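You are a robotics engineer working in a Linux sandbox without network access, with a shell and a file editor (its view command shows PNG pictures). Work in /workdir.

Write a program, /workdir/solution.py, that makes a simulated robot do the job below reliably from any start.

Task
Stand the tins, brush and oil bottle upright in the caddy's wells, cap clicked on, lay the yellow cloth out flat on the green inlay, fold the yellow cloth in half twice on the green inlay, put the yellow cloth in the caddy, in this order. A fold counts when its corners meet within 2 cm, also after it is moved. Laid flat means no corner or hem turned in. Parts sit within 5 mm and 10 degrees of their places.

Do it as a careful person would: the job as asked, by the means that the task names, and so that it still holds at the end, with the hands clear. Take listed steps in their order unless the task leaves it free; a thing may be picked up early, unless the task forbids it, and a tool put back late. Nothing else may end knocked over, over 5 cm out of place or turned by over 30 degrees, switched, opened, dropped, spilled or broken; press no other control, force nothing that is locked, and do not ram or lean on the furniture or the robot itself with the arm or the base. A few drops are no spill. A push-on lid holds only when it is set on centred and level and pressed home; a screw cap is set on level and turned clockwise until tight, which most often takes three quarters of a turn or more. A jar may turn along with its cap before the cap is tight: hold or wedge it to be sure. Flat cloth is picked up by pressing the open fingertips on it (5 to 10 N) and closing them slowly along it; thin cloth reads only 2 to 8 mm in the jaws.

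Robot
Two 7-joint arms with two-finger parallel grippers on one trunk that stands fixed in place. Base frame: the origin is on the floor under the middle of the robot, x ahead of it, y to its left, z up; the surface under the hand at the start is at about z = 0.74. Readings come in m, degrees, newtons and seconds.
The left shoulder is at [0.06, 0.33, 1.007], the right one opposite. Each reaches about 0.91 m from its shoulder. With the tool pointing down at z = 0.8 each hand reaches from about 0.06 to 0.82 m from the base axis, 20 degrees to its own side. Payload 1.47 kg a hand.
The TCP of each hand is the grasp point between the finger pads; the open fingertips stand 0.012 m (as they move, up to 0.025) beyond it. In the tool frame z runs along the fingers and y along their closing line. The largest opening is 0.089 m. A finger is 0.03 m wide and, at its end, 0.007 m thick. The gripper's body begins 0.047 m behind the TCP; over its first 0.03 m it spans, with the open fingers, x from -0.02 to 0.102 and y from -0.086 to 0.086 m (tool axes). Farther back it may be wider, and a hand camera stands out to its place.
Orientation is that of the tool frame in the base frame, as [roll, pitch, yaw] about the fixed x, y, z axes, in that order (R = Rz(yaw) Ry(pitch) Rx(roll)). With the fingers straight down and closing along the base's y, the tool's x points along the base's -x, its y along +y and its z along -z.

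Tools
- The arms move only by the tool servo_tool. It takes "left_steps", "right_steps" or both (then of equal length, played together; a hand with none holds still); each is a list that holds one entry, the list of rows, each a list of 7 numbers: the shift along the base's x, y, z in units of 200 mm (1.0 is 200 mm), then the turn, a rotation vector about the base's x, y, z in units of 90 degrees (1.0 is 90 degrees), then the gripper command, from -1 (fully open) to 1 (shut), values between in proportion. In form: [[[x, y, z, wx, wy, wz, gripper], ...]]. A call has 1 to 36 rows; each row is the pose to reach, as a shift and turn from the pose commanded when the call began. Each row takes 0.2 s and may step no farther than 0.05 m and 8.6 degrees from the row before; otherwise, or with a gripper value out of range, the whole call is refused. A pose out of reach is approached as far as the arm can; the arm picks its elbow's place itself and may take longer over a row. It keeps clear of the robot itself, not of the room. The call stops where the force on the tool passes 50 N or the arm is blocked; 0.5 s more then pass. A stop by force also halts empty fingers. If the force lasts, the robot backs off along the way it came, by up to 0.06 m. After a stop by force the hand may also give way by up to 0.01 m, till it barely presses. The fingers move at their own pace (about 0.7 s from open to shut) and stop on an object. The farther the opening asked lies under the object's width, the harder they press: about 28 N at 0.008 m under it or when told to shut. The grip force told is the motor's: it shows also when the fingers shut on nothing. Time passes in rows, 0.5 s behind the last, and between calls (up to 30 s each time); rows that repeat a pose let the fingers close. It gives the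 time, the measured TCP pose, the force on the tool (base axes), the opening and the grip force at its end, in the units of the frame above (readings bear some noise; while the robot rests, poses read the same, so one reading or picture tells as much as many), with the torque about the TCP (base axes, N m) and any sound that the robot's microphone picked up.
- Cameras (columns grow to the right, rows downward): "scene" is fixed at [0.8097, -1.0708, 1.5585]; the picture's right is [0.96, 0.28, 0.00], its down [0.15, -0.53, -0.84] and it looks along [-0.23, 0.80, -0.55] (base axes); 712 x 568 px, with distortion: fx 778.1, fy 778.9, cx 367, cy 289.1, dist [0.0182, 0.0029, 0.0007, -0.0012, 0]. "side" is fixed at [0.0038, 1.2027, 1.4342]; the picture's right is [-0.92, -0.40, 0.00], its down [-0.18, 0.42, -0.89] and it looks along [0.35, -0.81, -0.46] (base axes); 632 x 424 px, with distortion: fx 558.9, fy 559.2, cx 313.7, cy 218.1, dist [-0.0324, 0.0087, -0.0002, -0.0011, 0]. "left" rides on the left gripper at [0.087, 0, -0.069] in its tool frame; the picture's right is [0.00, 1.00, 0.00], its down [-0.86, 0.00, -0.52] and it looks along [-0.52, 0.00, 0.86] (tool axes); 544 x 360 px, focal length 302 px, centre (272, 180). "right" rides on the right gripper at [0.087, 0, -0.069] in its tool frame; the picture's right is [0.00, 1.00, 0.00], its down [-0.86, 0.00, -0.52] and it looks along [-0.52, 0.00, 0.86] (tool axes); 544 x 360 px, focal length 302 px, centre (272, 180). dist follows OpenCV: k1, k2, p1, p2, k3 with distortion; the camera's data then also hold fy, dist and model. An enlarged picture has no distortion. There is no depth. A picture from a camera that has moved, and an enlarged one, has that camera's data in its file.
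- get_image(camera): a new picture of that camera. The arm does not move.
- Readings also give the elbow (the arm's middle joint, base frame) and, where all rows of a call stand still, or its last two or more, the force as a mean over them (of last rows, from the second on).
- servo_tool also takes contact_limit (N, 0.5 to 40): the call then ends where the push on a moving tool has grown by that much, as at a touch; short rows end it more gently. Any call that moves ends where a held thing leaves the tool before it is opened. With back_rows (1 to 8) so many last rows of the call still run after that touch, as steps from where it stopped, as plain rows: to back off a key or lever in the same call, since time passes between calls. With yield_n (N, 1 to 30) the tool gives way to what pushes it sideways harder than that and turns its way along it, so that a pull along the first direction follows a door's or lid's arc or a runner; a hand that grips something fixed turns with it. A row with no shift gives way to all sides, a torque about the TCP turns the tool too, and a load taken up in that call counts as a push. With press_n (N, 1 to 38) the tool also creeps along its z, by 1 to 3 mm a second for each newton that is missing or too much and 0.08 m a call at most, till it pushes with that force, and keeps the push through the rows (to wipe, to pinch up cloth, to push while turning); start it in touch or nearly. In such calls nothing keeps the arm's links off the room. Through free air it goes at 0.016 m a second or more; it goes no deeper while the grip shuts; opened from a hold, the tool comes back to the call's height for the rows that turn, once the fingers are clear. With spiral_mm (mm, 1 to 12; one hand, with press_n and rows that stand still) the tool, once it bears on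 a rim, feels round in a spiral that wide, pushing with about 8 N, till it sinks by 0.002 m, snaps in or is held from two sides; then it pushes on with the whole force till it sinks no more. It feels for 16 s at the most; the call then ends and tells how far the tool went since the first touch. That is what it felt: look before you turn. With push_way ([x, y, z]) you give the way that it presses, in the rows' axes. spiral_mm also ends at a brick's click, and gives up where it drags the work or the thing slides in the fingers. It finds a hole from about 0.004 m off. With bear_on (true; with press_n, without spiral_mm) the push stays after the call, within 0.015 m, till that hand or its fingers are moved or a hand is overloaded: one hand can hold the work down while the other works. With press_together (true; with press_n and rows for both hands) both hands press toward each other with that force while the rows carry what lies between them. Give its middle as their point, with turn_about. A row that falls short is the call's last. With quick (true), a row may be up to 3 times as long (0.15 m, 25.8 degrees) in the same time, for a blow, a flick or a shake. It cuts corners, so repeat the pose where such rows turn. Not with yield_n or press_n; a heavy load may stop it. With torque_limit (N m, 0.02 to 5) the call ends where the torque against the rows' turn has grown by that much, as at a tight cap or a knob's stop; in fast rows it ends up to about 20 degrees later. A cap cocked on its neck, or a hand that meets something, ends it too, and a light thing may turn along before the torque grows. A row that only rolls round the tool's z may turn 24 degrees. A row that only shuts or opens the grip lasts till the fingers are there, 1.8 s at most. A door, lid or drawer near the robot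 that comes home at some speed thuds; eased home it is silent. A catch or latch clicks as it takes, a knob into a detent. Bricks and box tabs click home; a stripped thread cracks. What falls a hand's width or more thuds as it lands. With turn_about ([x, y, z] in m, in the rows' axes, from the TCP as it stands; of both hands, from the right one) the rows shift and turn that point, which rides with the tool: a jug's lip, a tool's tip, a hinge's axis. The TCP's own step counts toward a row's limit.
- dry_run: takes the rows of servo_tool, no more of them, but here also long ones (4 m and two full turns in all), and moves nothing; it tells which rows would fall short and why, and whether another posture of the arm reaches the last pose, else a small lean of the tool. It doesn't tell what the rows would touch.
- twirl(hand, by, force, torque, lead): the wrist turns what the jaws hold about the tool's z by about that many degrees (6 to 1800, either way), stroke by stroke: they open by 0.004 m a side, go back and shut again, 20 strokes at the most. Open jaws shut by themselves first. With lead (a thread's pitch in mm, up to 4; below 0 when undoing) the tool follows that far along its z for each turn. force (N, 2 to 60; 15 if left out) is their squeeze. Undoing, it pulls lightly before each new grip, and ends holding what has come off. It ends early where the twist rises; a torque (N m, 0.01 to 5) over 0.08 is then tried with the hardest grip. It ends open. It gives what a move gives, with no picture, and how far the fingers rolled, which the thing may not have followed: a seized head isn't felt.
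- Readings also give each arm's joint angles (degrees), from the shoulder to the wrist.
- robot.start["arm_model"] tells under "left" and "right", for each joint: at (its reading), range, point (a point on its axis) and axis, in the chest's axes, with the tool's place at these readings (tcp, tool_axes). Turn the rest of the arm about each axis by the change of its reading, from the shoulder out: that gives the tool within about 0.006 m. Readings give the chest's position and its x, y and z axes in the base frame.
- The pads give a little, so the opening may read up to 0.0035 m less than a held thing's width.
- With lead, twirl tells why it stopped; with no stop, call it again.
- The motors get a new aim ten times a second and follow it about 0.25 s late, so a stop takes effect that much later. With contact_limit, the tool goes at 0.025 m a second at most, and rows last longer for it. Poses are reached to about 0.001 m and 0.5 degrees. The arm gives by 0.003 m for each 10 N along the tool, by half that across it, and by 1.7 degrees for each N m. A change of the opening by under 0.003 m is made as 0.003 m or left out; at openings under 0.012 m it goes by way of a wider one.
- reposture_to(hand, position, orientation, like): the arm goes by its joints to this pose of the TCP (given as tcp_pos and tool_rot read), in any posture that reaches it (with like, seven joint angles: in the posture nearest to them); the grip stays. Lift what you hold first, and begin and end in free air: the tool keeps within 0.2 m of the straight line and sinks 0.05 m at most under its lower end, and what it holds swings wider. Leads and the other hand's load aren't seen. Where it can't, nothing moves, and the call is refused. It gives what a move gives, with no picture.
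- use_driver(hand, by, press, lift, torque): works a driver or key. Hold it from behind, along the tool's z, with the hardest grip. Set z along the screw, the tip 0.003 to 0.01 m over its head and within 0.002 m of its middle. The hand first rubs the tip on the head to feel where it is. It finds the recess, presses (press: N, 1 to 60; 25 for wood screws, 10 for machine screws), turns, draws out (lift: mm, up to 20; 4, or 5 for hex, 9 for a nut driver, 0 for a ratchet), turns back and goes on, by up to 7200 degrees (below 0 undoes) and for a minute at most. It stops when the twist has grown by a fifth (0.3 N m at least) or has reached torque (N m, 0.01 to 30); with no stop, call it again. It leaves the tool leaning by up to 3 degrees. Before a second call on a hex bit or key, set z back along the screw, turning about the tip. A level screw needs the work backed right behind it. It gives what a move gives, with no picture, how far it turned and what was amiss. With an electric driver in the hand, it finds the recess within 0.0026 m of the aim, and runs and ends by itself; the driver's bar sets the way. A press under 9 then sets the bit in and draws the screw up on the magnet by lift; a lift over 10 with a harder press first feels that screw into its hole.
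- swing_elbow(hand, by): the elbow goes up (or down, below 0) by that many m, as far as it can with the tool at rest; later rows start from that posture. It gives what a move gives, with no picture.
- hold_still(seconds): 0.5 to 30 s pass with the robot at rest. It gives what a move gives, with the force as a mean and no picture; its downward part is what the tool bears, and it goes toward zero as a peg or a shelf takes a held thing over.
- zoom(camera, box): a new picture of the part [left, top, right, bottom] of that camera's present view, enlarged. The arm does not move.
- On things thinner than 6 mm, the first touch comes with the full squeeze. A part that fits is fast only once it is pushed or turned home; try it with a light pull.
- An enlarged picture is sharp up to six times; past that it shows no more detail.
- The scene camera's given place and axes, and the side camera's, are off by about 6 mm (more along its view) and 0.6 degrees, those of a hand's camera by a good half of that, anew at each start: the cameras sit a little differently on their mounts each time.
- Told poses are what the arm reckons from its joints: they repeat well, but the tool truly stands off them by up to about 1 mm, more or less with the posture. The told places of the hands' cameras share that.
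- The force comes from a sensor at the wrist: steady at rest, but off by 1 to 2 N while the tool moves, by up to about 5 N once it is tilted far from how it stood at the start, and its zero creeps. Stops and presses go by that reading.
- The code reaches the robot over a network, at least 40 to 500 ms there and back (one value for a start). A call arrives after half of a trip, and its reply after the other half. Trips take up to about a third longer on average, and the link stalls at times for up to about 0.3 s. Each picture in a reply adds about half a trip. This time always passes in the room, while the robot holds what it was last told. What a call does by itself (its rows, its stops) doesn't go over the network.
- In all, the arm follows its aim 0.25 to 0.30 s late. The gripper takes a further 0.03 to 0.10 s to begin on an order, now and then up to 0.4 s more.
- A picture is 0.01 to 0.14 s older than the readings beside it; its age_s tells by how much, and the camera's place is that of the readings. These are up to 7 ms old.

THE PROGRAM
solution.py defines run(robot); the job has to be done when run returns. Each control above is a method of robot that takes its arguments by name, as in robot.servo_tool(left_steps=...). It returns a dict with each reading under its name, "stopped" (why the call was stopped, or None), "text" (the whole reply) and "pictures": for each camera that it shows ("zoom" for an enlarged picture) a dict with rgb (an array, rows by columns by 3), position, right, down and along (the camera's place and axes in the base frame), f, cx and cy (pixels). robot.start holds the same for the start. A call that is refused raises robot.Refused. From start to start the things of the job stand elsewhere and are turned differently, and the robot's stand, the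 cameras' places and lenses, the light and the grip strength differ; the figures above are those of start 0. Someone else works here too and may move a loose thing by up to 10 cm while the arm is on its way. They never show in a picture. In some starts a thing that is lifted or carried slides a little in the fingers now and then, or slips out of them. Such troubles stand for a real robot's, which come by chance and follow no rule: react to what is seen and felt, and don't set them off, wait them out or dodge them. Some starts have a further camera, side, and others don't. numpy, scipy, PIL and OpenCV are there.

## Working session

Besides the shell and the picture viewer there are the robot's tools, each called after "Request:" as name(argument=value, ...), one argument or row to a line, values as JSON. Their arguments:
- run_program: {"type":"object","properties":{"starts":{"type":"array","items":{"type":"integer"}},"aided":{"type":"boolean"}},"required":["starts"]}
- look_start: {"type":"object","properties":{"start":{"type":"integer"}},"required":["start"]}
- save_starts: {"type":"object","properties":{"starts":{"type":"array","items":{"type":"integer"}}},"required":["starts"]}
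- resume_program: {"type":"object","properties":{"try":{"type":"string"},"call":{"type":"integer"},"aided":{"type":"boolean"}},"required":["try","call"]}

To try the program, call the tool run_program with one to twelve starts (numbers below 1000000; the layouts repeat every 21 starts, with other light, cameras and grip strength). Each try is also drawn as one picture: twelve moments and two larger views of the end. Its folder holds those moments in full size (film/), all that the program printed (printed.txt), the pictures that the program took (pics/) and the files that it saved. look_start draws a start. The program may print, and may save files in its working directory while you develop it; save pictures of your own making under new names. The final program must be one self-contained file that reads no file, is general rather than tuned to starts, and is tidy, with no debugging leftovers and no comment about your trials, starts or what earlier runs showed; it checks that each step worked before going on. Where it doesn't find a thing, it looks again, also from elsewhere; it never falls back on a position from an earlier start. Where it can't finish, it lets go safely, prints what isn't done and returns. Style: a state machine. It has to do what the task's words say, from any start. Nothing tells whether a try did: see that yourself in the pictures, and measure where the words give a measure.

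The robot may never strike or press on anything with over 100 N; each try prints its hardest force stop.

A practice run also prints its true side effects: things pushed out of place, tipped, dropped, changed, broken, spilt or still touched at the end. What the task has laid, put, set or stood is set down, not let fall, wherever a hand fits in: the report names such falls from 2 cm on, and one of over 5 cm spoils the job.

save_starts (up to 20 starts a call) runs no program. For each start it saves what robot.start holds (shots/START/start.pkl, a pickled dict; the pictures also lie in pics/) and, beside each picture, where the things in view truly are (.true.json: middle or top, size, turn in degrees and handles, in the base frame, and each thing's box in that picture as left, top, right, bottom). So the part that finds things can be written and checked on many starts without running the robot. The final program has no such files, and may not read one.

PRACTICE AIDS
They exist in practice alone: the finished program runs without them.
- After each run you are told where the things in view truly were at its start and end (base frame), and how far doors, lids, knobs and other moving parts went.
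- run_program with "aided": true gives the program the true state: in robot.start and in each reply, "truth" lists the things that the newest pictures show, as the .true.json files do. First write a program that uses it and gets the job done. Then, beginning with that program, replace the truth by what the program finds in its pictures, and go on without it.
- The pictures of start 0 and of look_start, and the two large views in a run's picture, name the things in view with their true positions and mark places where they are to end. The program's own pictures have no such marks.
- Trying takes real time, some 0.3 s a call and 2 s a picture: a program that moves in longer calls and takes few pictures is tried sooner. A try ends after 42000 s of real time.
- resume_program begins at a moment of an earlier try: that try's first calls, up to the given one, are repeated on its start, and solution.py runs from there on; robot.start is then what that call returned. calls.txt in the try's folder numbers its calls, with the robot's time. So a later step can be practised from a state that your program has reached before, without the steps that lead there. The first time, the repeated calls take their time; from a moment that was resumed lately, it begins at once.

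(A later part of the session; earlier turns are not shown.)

View /tmp/a.png

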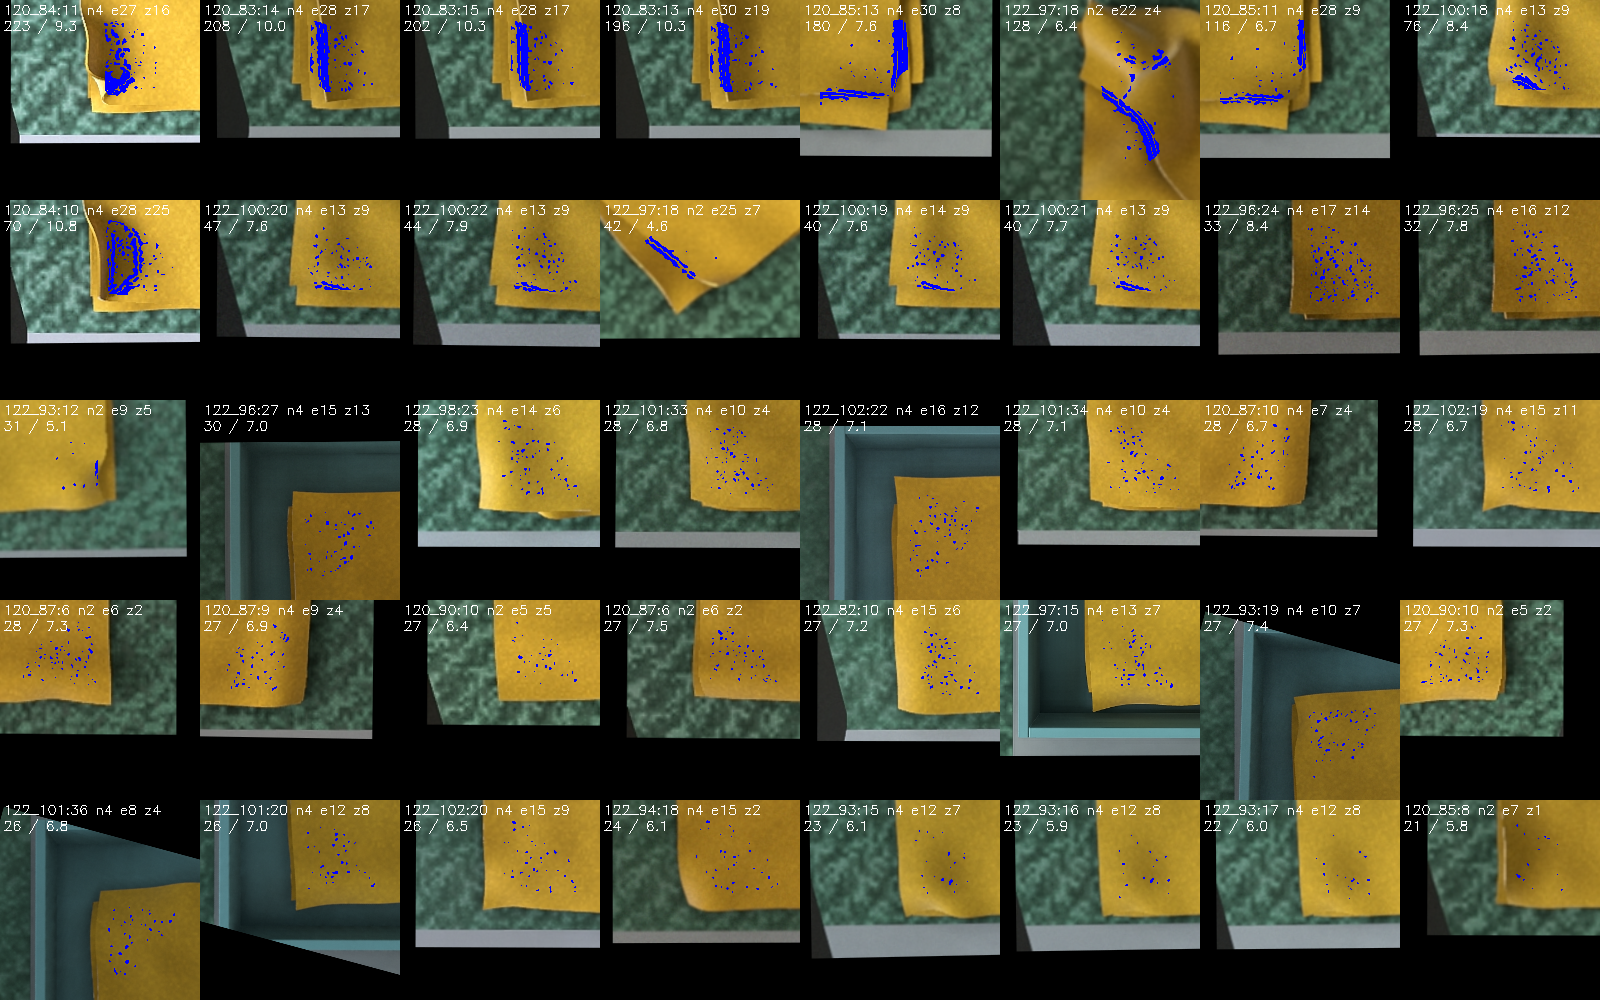

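```bash
cd /workdir && grep -n -E "route brush|held \[|put short|TROUBLE|vs truth|locate brush|hover|caddy \[|CHECK" runs/122_start100/log.txt | cut -c1-230 | sed -n 1,130p
```

```text
17:   caddy [ 0.65046135 -0.27104262  0.76639701] -0.5463431299940774 0.8333333333333334 [ 0.0026584   0.00049285 -0.00242674  0.00450888  0.00477777 -0.00318561]
44:      vs truth [0.4 1.  0.4] truth [0.455, -0.178, 0.762] 98.0 0
51:   hover [ 0.7 -0.2  0. ] 0.0 0.86
58:   held [-0.4 -0.   0.8] 0.3 0.48
59:      vs truth [ 1.1 -1.1  0.8] truth [0.56, -0.367, 0.805] 98.0 0
60:      vs truth [ 0.7 -1.1  0. ] truth [0.56, -0.367, 0.805] 98.0 0
64:   put short -0.2
71:   CHECK [ 1.6  0.9 -0. ] [0.007 0.004 1.   ] 0.7739130434782608
72:      vs truth [ 2.1 -0.8  0.4] truth [0.56, -0.366, 0.767] 98.0 0
80:      vs truth [ 1.1 -1.1  0.9] truth [0.471, -0.38, 0.762] -143.0 0
87:   hover [0.2 1.3 0. ] 0.0 0.91
94:   held [-0.6 -0.  -0.5] 0.9 0.34
95:      vs truth [ 1.3 -1.8 -0.4] truth [0.628, -0.368, 0.806] -143.0 0
96:      vs truth [ 0.8 -1.8  0.1] truth [0.628, -0.368, 0.806] -143.0 0
100:   put short -0.2
107:   CHECK [ 0.6  1.6 -0. ] [-0.004  0.007  1.   ] 0.9207920792079208
108:      vs truth [ 2.1 -0.7  0.9] truth [0.628, -0.366, 0.767] -143.0 0
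115:   locate brush [ 0.4818 -0.0349  0.7487] [0.98 0.19 0.03] 0.89 0.94
116:      vs truth [-0.2  0.1  0.7] truth [0.482, -0.035, 0.748] 11.0 88
119:   route brush take [0.472, -0.037, 0.768, 10.855, 1.611, 0.309, 0.036] put [0.656, -0.247, 0.773, 120.0, -0.82, 1.421, 0.026] way z [0.814, 0.814] [-0.5   0.87  0.03]
123:   hover [ 0.8 -0.   0. ] 0.0 0.89
130:   held [-0.4 -0.   0.8] 0.2 0.56
131:      vs truth [ 1.4 -1.1  1.2] truth [0.65, -0.238, 0.793] 113.0 89
132:      vs truth [ 1.6 -1.5  0.3] truth [0.65, -0.238, 0.793] 113.0 89
136:   put short -0.3
144:   locate brush [ 0.6508 -0.2385  0.7537] [-0.49  0.87  0.03] 0.89 0.98
145:      vs truth [ 0.8 -1.5  0.7] truth [0.65, -0.237, 0.753] 120.0 88
148:   route brush take [0.643, -0.225, 0.776, -60.9, 22.06, -39.634, 0.036] put [0.736, -0.389, 0.805, -120.0, 21.5, 37.239, 0.026] way z [0.818, 0.844, 0.844, 0.844] [0. 0. 1.]
152:   hover [ 0.1 -0.1  0. ] 0.0 0.82
160:   held [-0.9 -0.   1.2] 2.3 0.63
161:      vs truth [-0.1 -4.  -1.1] truth [0.748, -0.366, 0.83] 61.0 1
162:      vs truth [ 0.7 -2.8 -1.3] truth [0.748, -0.366, 0.83] 61.0 1
166:   put short 19.5
167:TROUBLE the brush does not go home
193:   locate brush [ 0.6513 -0.2381  0.7537] [-0.48  0.88  0.03] 0.88 0.96
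194:      vs truth [ 0.3 -1.1  0.7] truth [0.651, -0.237, 0.753] 119.0 88
197:   route brush take [0.644, -0.225, 0.776, -61.595, 21.577, -39.898, 0.036] put [0.736, -0.389, 0.805, -120.0, 21.5, 37.239, 0.026] way z [0.818, 0.844, 0.844, 0.844] [0. 0. 1.]
201:   hover [ 1.2 -0.6  0. ] 0.1 0.81
209:   held [-1.  -0.   0.6] 2.2 0.59
210:      vs truth [-0.5 -3.6 -1.5] truth [0.749, -0.367, 0.829] 60.0 1
211:      vs truth [ 0.1 -2.6 -1.2] truth [0.749, -0.367, 0.829] 60.0 1
215:   put short 20.1
216:TROUBLE the brush does not go home
242:   locate brush [ 0.6542 -0.2387  0.7537] [-0.47  0.88  0.03] 0.84 0.95
243:      vs truth [ 2.2 -1.7  0.7] truth [0.652, -0.237, 0.753] 119.0 88
246:   route brush take [0.647, -0.225, 0.776, -61.931, 21.343, -40.024, 0.036] put [0.736, -0.389, 0.805, -120.0, 21.5, 37.239, 0.026] way z [0.818, 0.844, 0.844, 0.844] [0. 0. 1.]
250:   hover [-0.3  0.   0. ] 0.1 0.82
258:   held [-0.8 -0.   1.7] 2.8 0.59
259:      vs truth [-0.8 -3.8 -0.2] truth [0.748, -0.365, 0.829] 61.0 2
260:      vs truth [ 0.1 -2.3 -0.8] truth [0.748, -0.365, 0.829] 61.0 2
264:   put short 20.4
265:TROUBLE the brush does not go home
283:   locate brush [ 0.6891 -0.2506  0.7537] [-0.36  0.93  0.03] 0.89 0.96
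284:      vs truth [ 1.1 -1.6  0.7] truth [0.688, -0.249, 0.753] -157.0 88
287:   route brush take [0.684, -0.237, 0.776, -68.63, 16.529, -42.241, 0.036] put [0.736, -0.389, 0.805, -120.0, 21.5, 37.239, 0.026] way z [0.818, 0.844, 0.844, 0.844] [0. 0. 1.]
291:   hover [ 0.1 -0.2  0. ] 0.0 0.84
299:   held [-0.5 -0.   0.7] 1.3 0.32
300:      vs truth [-0.6 -3.3 -1.3] truth [0.748, -0.368, 0.829] 174.0 1
301:      vs truth [-0.2 -2.6 -1.5] truth [0.748, -0.368, 0.829] 174.0 1
305:   put short 16.0
306:TROUBLE the brush does not go home
329:   locate brush [ 0.6889 -0.2502  0.7537] [-0.36  0.93  0.03] 0.86 0.95
330:      vs truth [-1.1 -1.2  0.7] truth [0.69, -0.249, 0.753] -157.0 88
333:   route brush take [0.684, -0.236, 0.776, -69.106, 16.177, -42.377, 0.036] put [0.736, -0.389, 0.805, -120.0, 21.5, 37.239, 0.026] way z [0.818, 0.844, 0.844, 0.844] [0. 0. 1.]
337:   hover [ 1.9 -0.3  0. ] 0.0 0.8
345:   held [-0.9 -0.   0.6] 2.0 0.3
346:      vs truth [-0.2 -3.8 -0.6] truth [0.748, -0.366, 0.829] -180.0 0
347:      vs truth [ 0.4 -2.9 -0.4] truth [0.748, -0.366, 0.829] -180.0 0
351:   put short 19.6
352:TROUBLE the brush does not go home
378:   locate brush [ 0.6911 -0.2496  0.7537] [-0.35  0.94  0.03] 0.8 0.88
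379:      vs truth [ 2.1 -1.6  0.7] truth [0.689, -0.248, 0.753] -158.0 88
382:   route brush take [0.686, -0.235, 0.776, -69.492, 15.891, -42.485, 0.036] put [0.736, -0.389, 0.805, -120.0, 21.5, 37.239, 0.026] way z [0.818, 0.844, 0.844, 0.844] [0. 0. 1.]
386:   hover [-0.6 -0.   0. ] 0.5 0.72
394:   held [-1.3  0.   0.8] 2.4 0.7
395:      vs truth [-0.  -3.7 -1.2] truth [0.748, -0.366, 0.829] -178.0 1
396:      vs truth [ 0.7 -2.5 -0.9] truth [0.748, -0.366, 0.829] -178.0 1
400:   put short 19.1
401:TROUBLE the brush does not go home
427:   locate brush [ 0.6919 -0.2504  0.7537] [-0.33  0.94  0.03] 0.87 0.97
428:      vs truth [ 1.9 -2.4  0.7] truth [0.69, -0.248, 0.753] -159.0 88
431:   route brush take [0.687, -0.236, 0.776, -70.565, 15.092, -42.775, 0.036] put [0.736, -0.389, 0.805, -120.0, 21.5, 37.239, 0.026] way z [0.818, 0.844, 0.844, 0.844] [0. 0. 1.]
435:   hover [0.5 0.  0. ] 0.0 0.81
443:   held [-1.1 -0.   0.2] 1.9 0.32
444:      vs truth [-0.7 -3.8 -2.3] truth [0.747, -0.366, 0.83] -179.0 0
445:      vs truth [-0.2 -3.  -1.7] truth [0.747, -0.366, 0.83] -179.0 0
449:   put short 18.5
450:TROUBLE the brush does not go home
473:   locate brush [ 0.6905 -0.249   0.7537] [-0.32  0.95  0.03] 0.86 0.96
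474:      vs truth [-0.5 -1.   0.7] truth [0.691, -0.248, 0.753] -160.0 88
477:   route brush take [0.686, -0.235, 0.776, -71.327, 14.522, -42.972, 0.036] put [0.736, -0.389, 0.805, -120.0, 21.5, 37.239, 0.026] way z [0.818, 0.844, 0.844, 0.844] [0. 0. 1.]
481:   hover [ 2.  -0.2  0. ] 0.0 0.68
489:   held [-1.  -0.   0.5] 1.9 0.32
490:      vs truth [-0.7 -3.7 -0.8] truth [0.748, -0.366, 0.828] -179.0 0
491:      vs truth [-0.2 -2.7 -0.5] truth [0.748, -0.366, 0.828] -179.0 0
495:   put short 19.9
496:TROUBLE the brush does not go home
522:   locate brush [ 0.6926 -0.2495  0.7537] [-0.32  0.95  0.03] 0.8 0.95
523:      vs truth [ 1.6 -1.5  0.7] truth [0.691, -0.248, 0.753] -160.0 88
526:   route brush take [0.688, -0.235, 0.776, -71.461, 14.422, -43.006, 0.036] put [0.736, -0.389, 0.805, -120.0, 21.5, 37.239, 0.026] way z [0.818, 0.844, 0.844, 0.844] [0. 0. 1.]
530:   hover [-0.4 -0.   0. ] 0.4 0.66
538:   held [-0.4 -0.   1. ] 1.4 0.95
539:      vs truth [ 0.8 -2.8 -1.3] truth [0.747, -0.368, 0.829] -180.0 1
540:      vs truth [ 1.3 -2.  -1.8] truth [0.747, -0.368, 0.829] -180.0 1
544:   put short -1.1
551:   CHECK [ 0.4  0.  -0. ] [-0.004 -0.004  1.   ] 0.9607843137254902
552:      vs truth [ 1.  -2.4 -0.1] truth [0.747, -0.367, 0.789] -180.0 0
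560:      vs truth [0.8 0.3 0.2] truth [0.408, -0.391, 0.782] -76.0 0
567:   hover [-0.  -0.1  0. ] 0.0 0.94
574:   held [-0.8 -0.  -1. ] 0.3 0.3
575:      vs truth [ 2.7 -1.9 -0.4] truth [0.689, -0.368, 0.827] -73.0 0
576:      vs truth [ 2.  -1.9  0.6] truth [0.689, -0.368, 0.827] -73.0 0
580:   put short -0.2
587:   CHECK [-0.7  1.4 -0. ] [-0.008  0.002  1.   ] 0.952
588:      vs truth [ 0.8 -1.5  0.2] truth [0.69, -0.366, 0.787] -73.0 0
596:      vs truth [ 1.1 -1.6  0.4] truth [0.459, -0.27, 0.749] -179.0 90
609:   hover [0.  1.8 0. ] 0.6 0.98
616:   held [-0.1 -0.  -0.1] 0.0 0.44
617:      vs truth [ 0.6 -0.3 -0.4] truth [0.651, -0.238, 0.794] 39.0 90
618:      vs truth [ 0.7 -0.4 -0.3] truth [0.651, -0.238, 0.794] 39.0 90
622:   put short -0.7
631:      vs truth [0.9 0.3 0.4] truth [0.652, -0.238, 0.754] 31.0 90
643:   hover [-0.1 -0.4  0. ] 0.0 1.0
651:   held [-0.4  0.   0.2] 1.4 0.36
652:      vs truth [-0.1 -3.5 -0.5] truth [0.691, -0.365, 0.852] -92.0 0
653:      vs truth [-0.  -3.1 -0.4] truth [0.691, -0.365, 0.852] -92.0 0
657:   put short -0.2
664:   CHECK [0.5 1.1 0.6] [-0.001 -0.003  1.   ] 0.9591836734693877
665:      vs truth [ 1.  -1.8  1. ] truth [0.691, -0.366, 0.823] -96.0 0
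677:   CHECK [ 0.4  2.3 -1.5] [-0.002 -0.001  1.   ] 0.9795918367346939
```

```bash
cd /workdir && cat src/40_shapes.py src/50_room.py; for d in runs/1[012]*; do n=$(grep -c "TROUBLE the brush does not go home" $d/log.txt 2>/dev/null); [ "$n" -gt 0 ] 2>/dev/null && echo -n "$d:$n "; done; echo; grep -l "put_part brush" runs/1[012]*/log.txt | wc -l
```

```text
# ----------------------------------------------------------------------------
# The tins, the brush, the bottle and its cap: turned shapes with coloured bands
# ----------------------------------------------------------------------------

Grasp = collections.namedtuple("Grasp", "width top aslant across")
RESTING = (0.01, 0.01, 0.0002, 0.001, 0.001, 0.25)


def standing(axis):
    return abs(axis[2]) > 0.7


def frame_about(axis):
    first = unit(np.cross(axis, [0.3, 0.5, 0.7]))
    return np.stack([first, np.cross(axis, first), axis], 1)


def beyond(excess):
    """The signed distance to a box, from how far a point lies beyond each pair of its faces."""
    return np.linalg.norm(np.maximum(excess, 0), axis=-1) + np.minimum(excess.max(-1), 0)


class Shape:
    """A solid of revolution. Its profile runs from the middle of the foot to the middle of the top,
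    as (height, radius, colour of the stretch that ends there) in mm. Its place is (centre, axis).
    hold gives its width in the jaws and the heights where they take it: from the top, aslant, across."""

    def __init__(self, name, profile, hold):
        self.name = name
        self.hold = hold
        self.length = max(row[0] for row in profile) / 1000
        self.heights = np.array([0] + [row[0] for row in profile]) / 1000 - self.length / 2
        self.radii = np.array([0] + [row[1] for row in profile]) / 1000
        self.colours = [row[2] for row in profile]
        self.radius = self.radii.max()
        ends = list(zip(self.heights, self.radii))
        self.lying_height, self.lying_rise = max(((r * t - u * s) / (t - s), (u - r) / (t - s))
                                                 for s, r in ends if s < 0 for t, u in ends if t > 0)

    def lying(self, yaw):
        """The axis when the shape lies on its side with its top toward the yaw."""
        return unit(at(heading(yaw), self.lying_rise))

    def resting_axes(self):
        on_end = [UP] if self.length > 2 * self.hold.width else [UP, -UP]
        return on_end + [self.lying(yaw) for yaw in range(0, 360, 15)]

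    def stretches(self):
        """Each stretch of the profile: its ends (height, radius), its outward normal and its colour."""
        ends = np.stack([self.heights, self.radii], 1)
        return [(a, b, across(unit(b - a)), colour) for a, b, colour in zip(ends, ends[1:], self.colours)]

    def skin(self):
        """Points of the surface in the shape's own axes, with their normals, areas and colours."""
        out = ring((0, 0, 0), 1, 14)[0]
        rows = []
        for a, b, n, colour in self.stretches():
            count = int(np.ceil(norm(b - a) / 0.007))
            for s, r in np.linspace(a, b, 2 * count + 1)[1::2]:
                rows += [(s * UP + r * o, n[0] * UP + n[1] * o, r * norm(b - a) / count, colour) for o in out]
        return [np.array(column) for column in zip(*rows)]

    def likeness(self, view, centres, axis):
        """How well the picture's colours suit the shape at each centre: 1 is all of it and nothing round it."""
        points, normals, areas, colours = self.skin
        frame = frame_about(axis)
        facing = normals @ frame.T @ unit(view.position - centres.mean(0))
        beside = points + 0.004 * normals
        rim = ((np.abs(facing) < 0.3)
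               & ((np.linalg.norm(beside[:, :2], axis=1) > self.radius) | (np.abs(beside[:, 2]) > self.length / 2)))
        known = np.isin(colours, list(view.colours))
        score = np.zeros(len(centres))
        for offsets, weights, sign in ((points, areas * np.maximum(facing - 0.2, 0), 1), (beside, areas * rim, -0.8)):
            total = (weights * known).sum() + 0.6 * (weights * ~known).sum() + 1e-12
            for colour in set(colours[known & (weights > 0)]):
                chosen = (colours == colour) & (weights > 0)
                values = view.sample(view.colours[colour], centres[:, None] + offsets[chosen] @ frame.T)
                score += sign * values @ weights[chosen] / total
        return score

    def half_height(self, axis):
        return self.length / 2 if standing(axis) else self.lying_height

    def distance(self, place, points):
        """From each point to the cylinders that enclose the shape's stretches."""
        along = (points - place[0]) @ place[1]
        off = np.linalg.norm(points - place[0] - along[..., None] * place[1], axis=-1)
        along, off = along[..., None], off[..., None]
        return beyond(np.stack([np.maximum(self.heights[:-1] - along, along - self.heights[1:]),
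                                off - np.maximum(self.radii[:-1], self.radii[1:])], -1)).min(-1)

    def rims(self, place):
        """Points round the shape's widest cylinder."""
        points = np.vstack([ring(s * self.length * UP, self.radius, 12)[0] for s in (-0.5, -0.17, 0.17, 0.5)])
        return place[0] + points @ frame_about(place[1]).T

    def edges(self, place, eye):
        """Points and tangents of the outline and of the bands' borders, as seen from the eye."""
        centre, axis = place
        height = (eye - centre) @ axis
        toward = eye - centre - height * axis + 1e-6 * np.cross(axis, [0.3, 0.5, 0.7])
        off, toward = norm(toward), unit(toward)
        aside = np.cross(axis, toward)
        points, tangents = [], []
        stretches = self.stretches()
        for (_, (s, r), before, colour), (_, _, after, next_colour) in zip(stretches, stretches[1:]):
            a = np.linspace(0, 2 * np.pi, int(r * 2400) + 8, endpoint=False)
            facing = [n[0] * (height - s) + n[1] * (off * np.cos(a) - r) > 0 for n in (before, after)]
            convex = before[0] * after[1] - before[1] * after[0] < 0
            a = a[(convex & (facing[0] != facing[1])) | ((colour != next_colour) & facing[0] & facing[1])]
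            out = np.outer(np.cos(a), toward) + np.outer(np.sin(a), aside)
            points.append(centre + s * axis + r * out)
            tangents.append(np.cross(axis, out))
        for (s0, r0), (s1, r1), n, _ in stretches:
            cosine = (n[1] * r0 - n[0] * (height - s0)) / (n[1] * off + 1e-12)
            if abs(cosine) < 0.95 and s1 - s0 > 0.003:
                for sign in (-1, 1):
                    out = cosine * toward + sign * np.sqrt(1 - cosine ** 2) * aside
                    p, t = line(s0 * axis + r0 * out, s1 * axis + r1 * out, int((s1 - s0) * 450) + 3)
                    points.append(centre + p[1:-1])
                    tangents.append(t[1:-1])
        return np.vstack(points), np.vstack(tangents)

    def fit(self, place, views, spread=RESTING, slide=0.006, frame=np.eye(3), above=0.0):
        """The place that suits the pictures' edges, and how well. spread tells how free the shift along
        and the turn about the frame's axes are; what lies under the height `above` is hidden."""
        centre, axis = place

        def turn(x):
            return turning(frame @ x[3:])

        def edges(x, view):
            middle = centre + frame @ x[:3]
            points, tangents = self.edges((middle, turn(x) @ axis), view.position)
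            shown = points[:, 2] >= min(above, points[:, 2].max())
            return (points[shown] - middle) @ turn(x), tangents[shown]

        x, share = fit_edges(views, edges, lambda x, _, p: centre + frame @ x[:3] + p @ turn(x).T, spread, slide)
        return (centre + frame @ x[:3], turn(x) @ axis), share


POLISH = Shape("polish tin", [(0, 24, "grey"), (5, 24, "grey"), (30.4, 24, "cream"), (33.5, 24.2, "grey"),
                              (43, 24.2, "red"), (44, 23.2, "red"), (44, 0, "red")], Grasp(0.047, 0.027, 0.032, 0.022))
WAX = Shape("wax tin", [(0, 19.7, "grey"), (7.4, 19.7, "grey"), (32.5, 19.7, "yellow"), (35.6, 19.9, "grey"),
                        (44, 19.9, "cream"), (45, 18.9, "cream"), (45, 0, "cream")], Grasp(0.039, 0.027, 0.032, 0.022))
BRUSH = Shape("brush", [(0, 6, "blue"), (1, 7.1, "blue"), (52.5, 7.1, "blue"), (64.7, 7.2, "steel"),
                        (81.3, 9.4, "tan"), (87, 8.2, "tan"), (87, 0, "tan")], Grasp(0.014, 0.05, 0.051, 0.034))
BOTTLE = Shape("oil bottle", [(0, 15.6, "yellow"), (22.2, 15.6, "yellow"), (50.8, 15.6, "cream"),
                              (55.3, 15.6, "yellow"), (62.5, 11.8, "yellow"), (67.9, 6, "yellow"), (72.3, 6, "yellow"),
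                              (83.6, 2.1, "yellow"), (83.6, 0, "yellow")], Grasp(0.03, 0.031, 0.042, 0.03))
CAP = Shape("bottle cap", [(0, 6.3, "hole"), (0, 9, "black"), (21, 9, "black"), (22, 8, "black"), (22, 0, "black")],
            Grasp(0.018, 0.008, 0.014, 0.011))
CAP_SEAT = 0.067
PARTS = (POLISH, WAX, BRUSH, BOTTLE, CAP)


# ----------------------------------------------------------------------------
# The caddy, and where everything stands
# ----------------------------------------------------------------------------

class Caddy:
    """Its own axes start in the middle of its top: x runs along the wells, y from them across the tray."""

    HALF = np.array([0.125, 0.1325])
    HEIGHT, DEPTH, WALL = 0.026, 0.021, 0.005
    TRAY_EDGE, WELL_ROW = -0.0625, -0.0975
    WELLS = {POLISH: (-0.089, 0.0255), WAX: (-0.02, 0.021), BOTTLE: (0.042, 0.0169), BRUSH: (0.098, 0.0079)}

    def __init__(self, top, yaw):
        self.top, self.yaw = np.array(top, float), yaw
        self.frame = turning(np.radians(yaw) * UP)

    def point(self, x, y, z=0.0):
        return self.top + self.frame @ [x, y, z]

    def local(self, points):
        return (points - self.top) @ self.frame

    def well(self, shape):
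        """The middle of the floor of the shape's well."""
        return self.point(self.WELLS[shape][0], self.WELL_ROW, -self.DEPTH)

    def tray(self, x=0.0, y=0.0):
        return self.point(x, (self.TRAY_EDGE + self.HALF[1] - self.WALL) / 2 + y, -self.DEPTH)

    def over_tray(self, points):
        x, y, _ = np.moveaxis(self.local(points), -1, 0)
        return (np.abs(x) < self.HALF[0] - self.WALL) & (y > self.TRAY_EDGE) & (y < self.HALF[1] - self.WALL)

    def distance(self, points):
        (a, b), w, p = self.HALF, self.WALL, self.local(points)
        boxes = np.array([(-a, -b, 0, a, self.TRAY_EDGE), (-a, -b, 0, w - a, b), (a - w, -b, 0, a, b),
                          (-a, b - w, 0, a, b), (-a, -b, -self.DEPTH, a, b)])
        p = p[..., None, :]
        excess = np.concatenate([np.maximum(boxes[:, :2] - p[..., :2], p[..., :2] - boxes[:, 3:]),
                                 p[..., 2:] - boxes[:, 2:3]], -1)
        return beyond(excess).min(-1)

    def edges(self, filled=()):
        (a, b), w = self.HALF, self.WALL
        found = [ring((x, self.WELL_ROW, 0), r, 36) for shape, (x, r) in self.WELLS.items() if shape not in filled]
        found += [line((s * a, 0.006 - b, 0), (s * a, b - 0.006, 0), 30) for s in (-1, 1)]
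        found += [line((s * (a - w), self.TRAY_EDGE + 0.006, 0), (s * (a - w), b - w - 0.006, 0), 22) for s in (-1, 1)]
        found += [line((0.01 - a, y, 0), (a - 0.01, y, 0), 30) for y in (-b, self.TRAY_EDGE, b - w, b)]
        return np.vstack([f[0] for f in found]), np.vstack([f[1] for f in found])

    def fit(self, views, slide, filled=(), spread=None):
        """The caddy that suits the pictures' edges, and how well. A spread for the caddy's shift and turn
        that goes on with one for the camera's shift and turn also gives the camera's mounting error."""
        points, tangents = self.edges(filled)

        def carry(x, view, p):
            if len(x) > 4:
                view.correct(x[4:])
            return self.top + x[:3] + p @ (turning(x[3] * UP) @ self.frame).T

        x, share = fit_edges(views, lambda *_: (points, tangents @ self.frame.T), carry,
                             spread or (slide, slide, 0.0002, 4 * slide), slide)
        return Caddy(self.top + x[:3], self.yaw + np.degrees(x[3])), share, x[4:]

    @classmethod
    def find(cls, view, table, filled=()):
        """The caddy, if the picture shows most of it."""
        plan = Plan((0.15, -0.85), (1.15, 0.45), 0.003)
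        teal = view.sample(view.colours["teal"], plan.points(table + cls.HEIGHT)) > 0.5
        for piece in pieces(opened(closed(teal, 3), 2), 1000)[:2]:
            middle, size, angle = cv2.minAreaRect(outline(piece).astype(np.float32))
            if np.abs(np.sort(size) * plan.cell - 2 * cls.HALF).max() < 0.03:
                top = at(plan.place(middle), table + cls.HEIGHT)
                fits = [cls(top, wrap(angle + 90 * k)).fit([view], 0.012, filled) for k in range(4)]
                caddy, share, _ = max(fits, key=lambda fit: fit[1])
                if share > 0.45:
                    return caddy
        return None


class Room:
    """What is known of the table: its height, the caddy and the places of the parts."""

    def __init__(self):
        self.table = 0.74
        self.caddy = None
        self.places = {}
        self.stowed = []
        self.misses = collections.defaultdict(list)

    def goal(self, shape):
        if shape is CAP:
            return self.goal(BOTTLE)[0] + UP * (CAP_SEAT - BOTTLE.length / 2 + CAP.length / 2), UP
        return self.caddy.well(shape) + UP * shape.length / 2, UP

    def set_caddy(self, caddy):
        self.caddy = caddy
        self.places.update({shape: self.goal(shape) for shape in self.stowed})

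    def clearance(self, centres, radii=0.0, without=None):
        """From spheres to the nearest thing, leaving out the part named."""
        distances = [centres[..., 2] - self.table, self.caddy.distance(centres)]
        distances += [shape.distance(place, centres) for shape, place in self.places.items() if shape is not without]
        return float((np.min(distances, axis=0) - radii).min())

    def resting(self, shape, xy, axis):
        """The centres that the shape has when it rests over the points xy."""
        centres = np.concatenate([xy, np.full((len(xy), 1), self.table)], 1)
        caddy = self.caddy
        inside = (np.abs(caddy.local(centres)[:, :2]) < caddy.HALF).all(1)
        sunk = caddy.over_tray(centres)
        for owner, (_, radius) in caddy.WELLS.items():
            if standing(axis) and radius > shape.hold.width / 2:
                sunk |= np.linalg.norm(xy - caddy.well(owner)[:2], axis=1) < radius - shape.radius + 0.005
        centres[:, 2] += inside * caddy.HEIGHT - sunk * caddy.DEPTH + shape.half_height(axis)
        return centres

    def doubt(self, shape, points):
        """What speaks against the shape being at the points: close looks that have not found it there,
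        and a place so far before the caddy that it may be off the table."""
        missed = sum(np.linalg.norm((points - miss)[..., :2], axis=-1) < 0.035 for miss in self.misses[shape])
        return 0.15 * missed + 0.25 * ramp(self.caddy.top[0] - points[..., 0], 0.28, 0.32)

    def seeds(self, shape, views):
        """Patches of the shape's colours and of about its size: (view, pixel, height along the shape)."""
        points, _, areas, colours = shape.skin
        keys = sorted(set(colours) & {"red", "cream", "yellow", "blue", "black"})
        for view, colour, least in itertools.product(views, keys, (0.4, 0.9)):
            _, _, stats, middles = cv2.connectedComponentsWithStats((view.colours[colour] > least).astype(np.uint8))
            band = colours == colour
            spots = view.on_level(middles, self.table + 0.02)
            size = stats[:, cv2.CC_STAT_AREA] * (np.linalg.norm(spots - view.position, axis=1) / view.focal[0]) ** 2
            ratio = np.abs(np.log(size / (0.12 * areas[band].sum()) + 1e-9))
            near = (np.abs(spots[:, :2] - [0.62, -0.1]) < [0.42, 0.6]).all(1)
            for k in [k for k in np.argsort(ratio + 8 * self.doubt(shape, spots)) if ratio[k] < 1.7 and near[k]][:5]:
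                yield view, middles[k], np.average(points[band, 2], weights=areas[band])

    def search(self, shape, views):
        """Places where the shape may rest, by the pictures' colours: [(likeness, place)], best first."""
        grid = np.stack(np.meshgrid(*[np.linspace(-1, 1, 7)] * 2), -1).reshape(-1, 2)

        def best_near(xy, axis, span):
            centres = self.resting(shape, xy + span * grid, axis)
            seeing = [view for view in views if view.sees(centres).mean() > 0.7]
            scores = sum((shape.likeness(view, centres, axis) for view in seeing), np.zeros(len(grid)))
            return scores.max() / (len(seeing) + 0.3 * (len(views) > 1) + 1e-9), (centres[np.argmax(scores)], axis)

        found, tried = [], collections.defaultdict(list)
        for (view, pixel, height), axis in itertools.product(self.seeds(shape, views), shape.resting_axes()):
            spot = view.on_level(pixel, self.table + shape.half_height(axis) + height * axis[2]) - height * axis
            if all(norm(spot - other) > 0.005 for other in tried[tuple(axis)]):
                tried[tuple(axis)].append(spot)
                found.append(best_near(spot[:2], axis, 0.01))
        found = [max((best_near(centre[:2], turning(np.radians(turn) * UP) @ axis, 0.003) for turn in (0, -5, 5)), key=lambda f: f[0])
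                 for _, (centre, axis) in sorted(found, key=lambda f: -f[0])[:16]]
        return sorted(found, key=lambda f: -f[0])
runs/104_start23:1 runs/104_start37:1 runs/104_start41:1 runs/105_start46:1 runs/107_start62:1 runs/108_start46:1 runs/108_start60:1 runs/108_start66:1 runs/120_start83:2 runs/120_start84:1 runs/120_start87:4 runs/122_start100:8 
69
```

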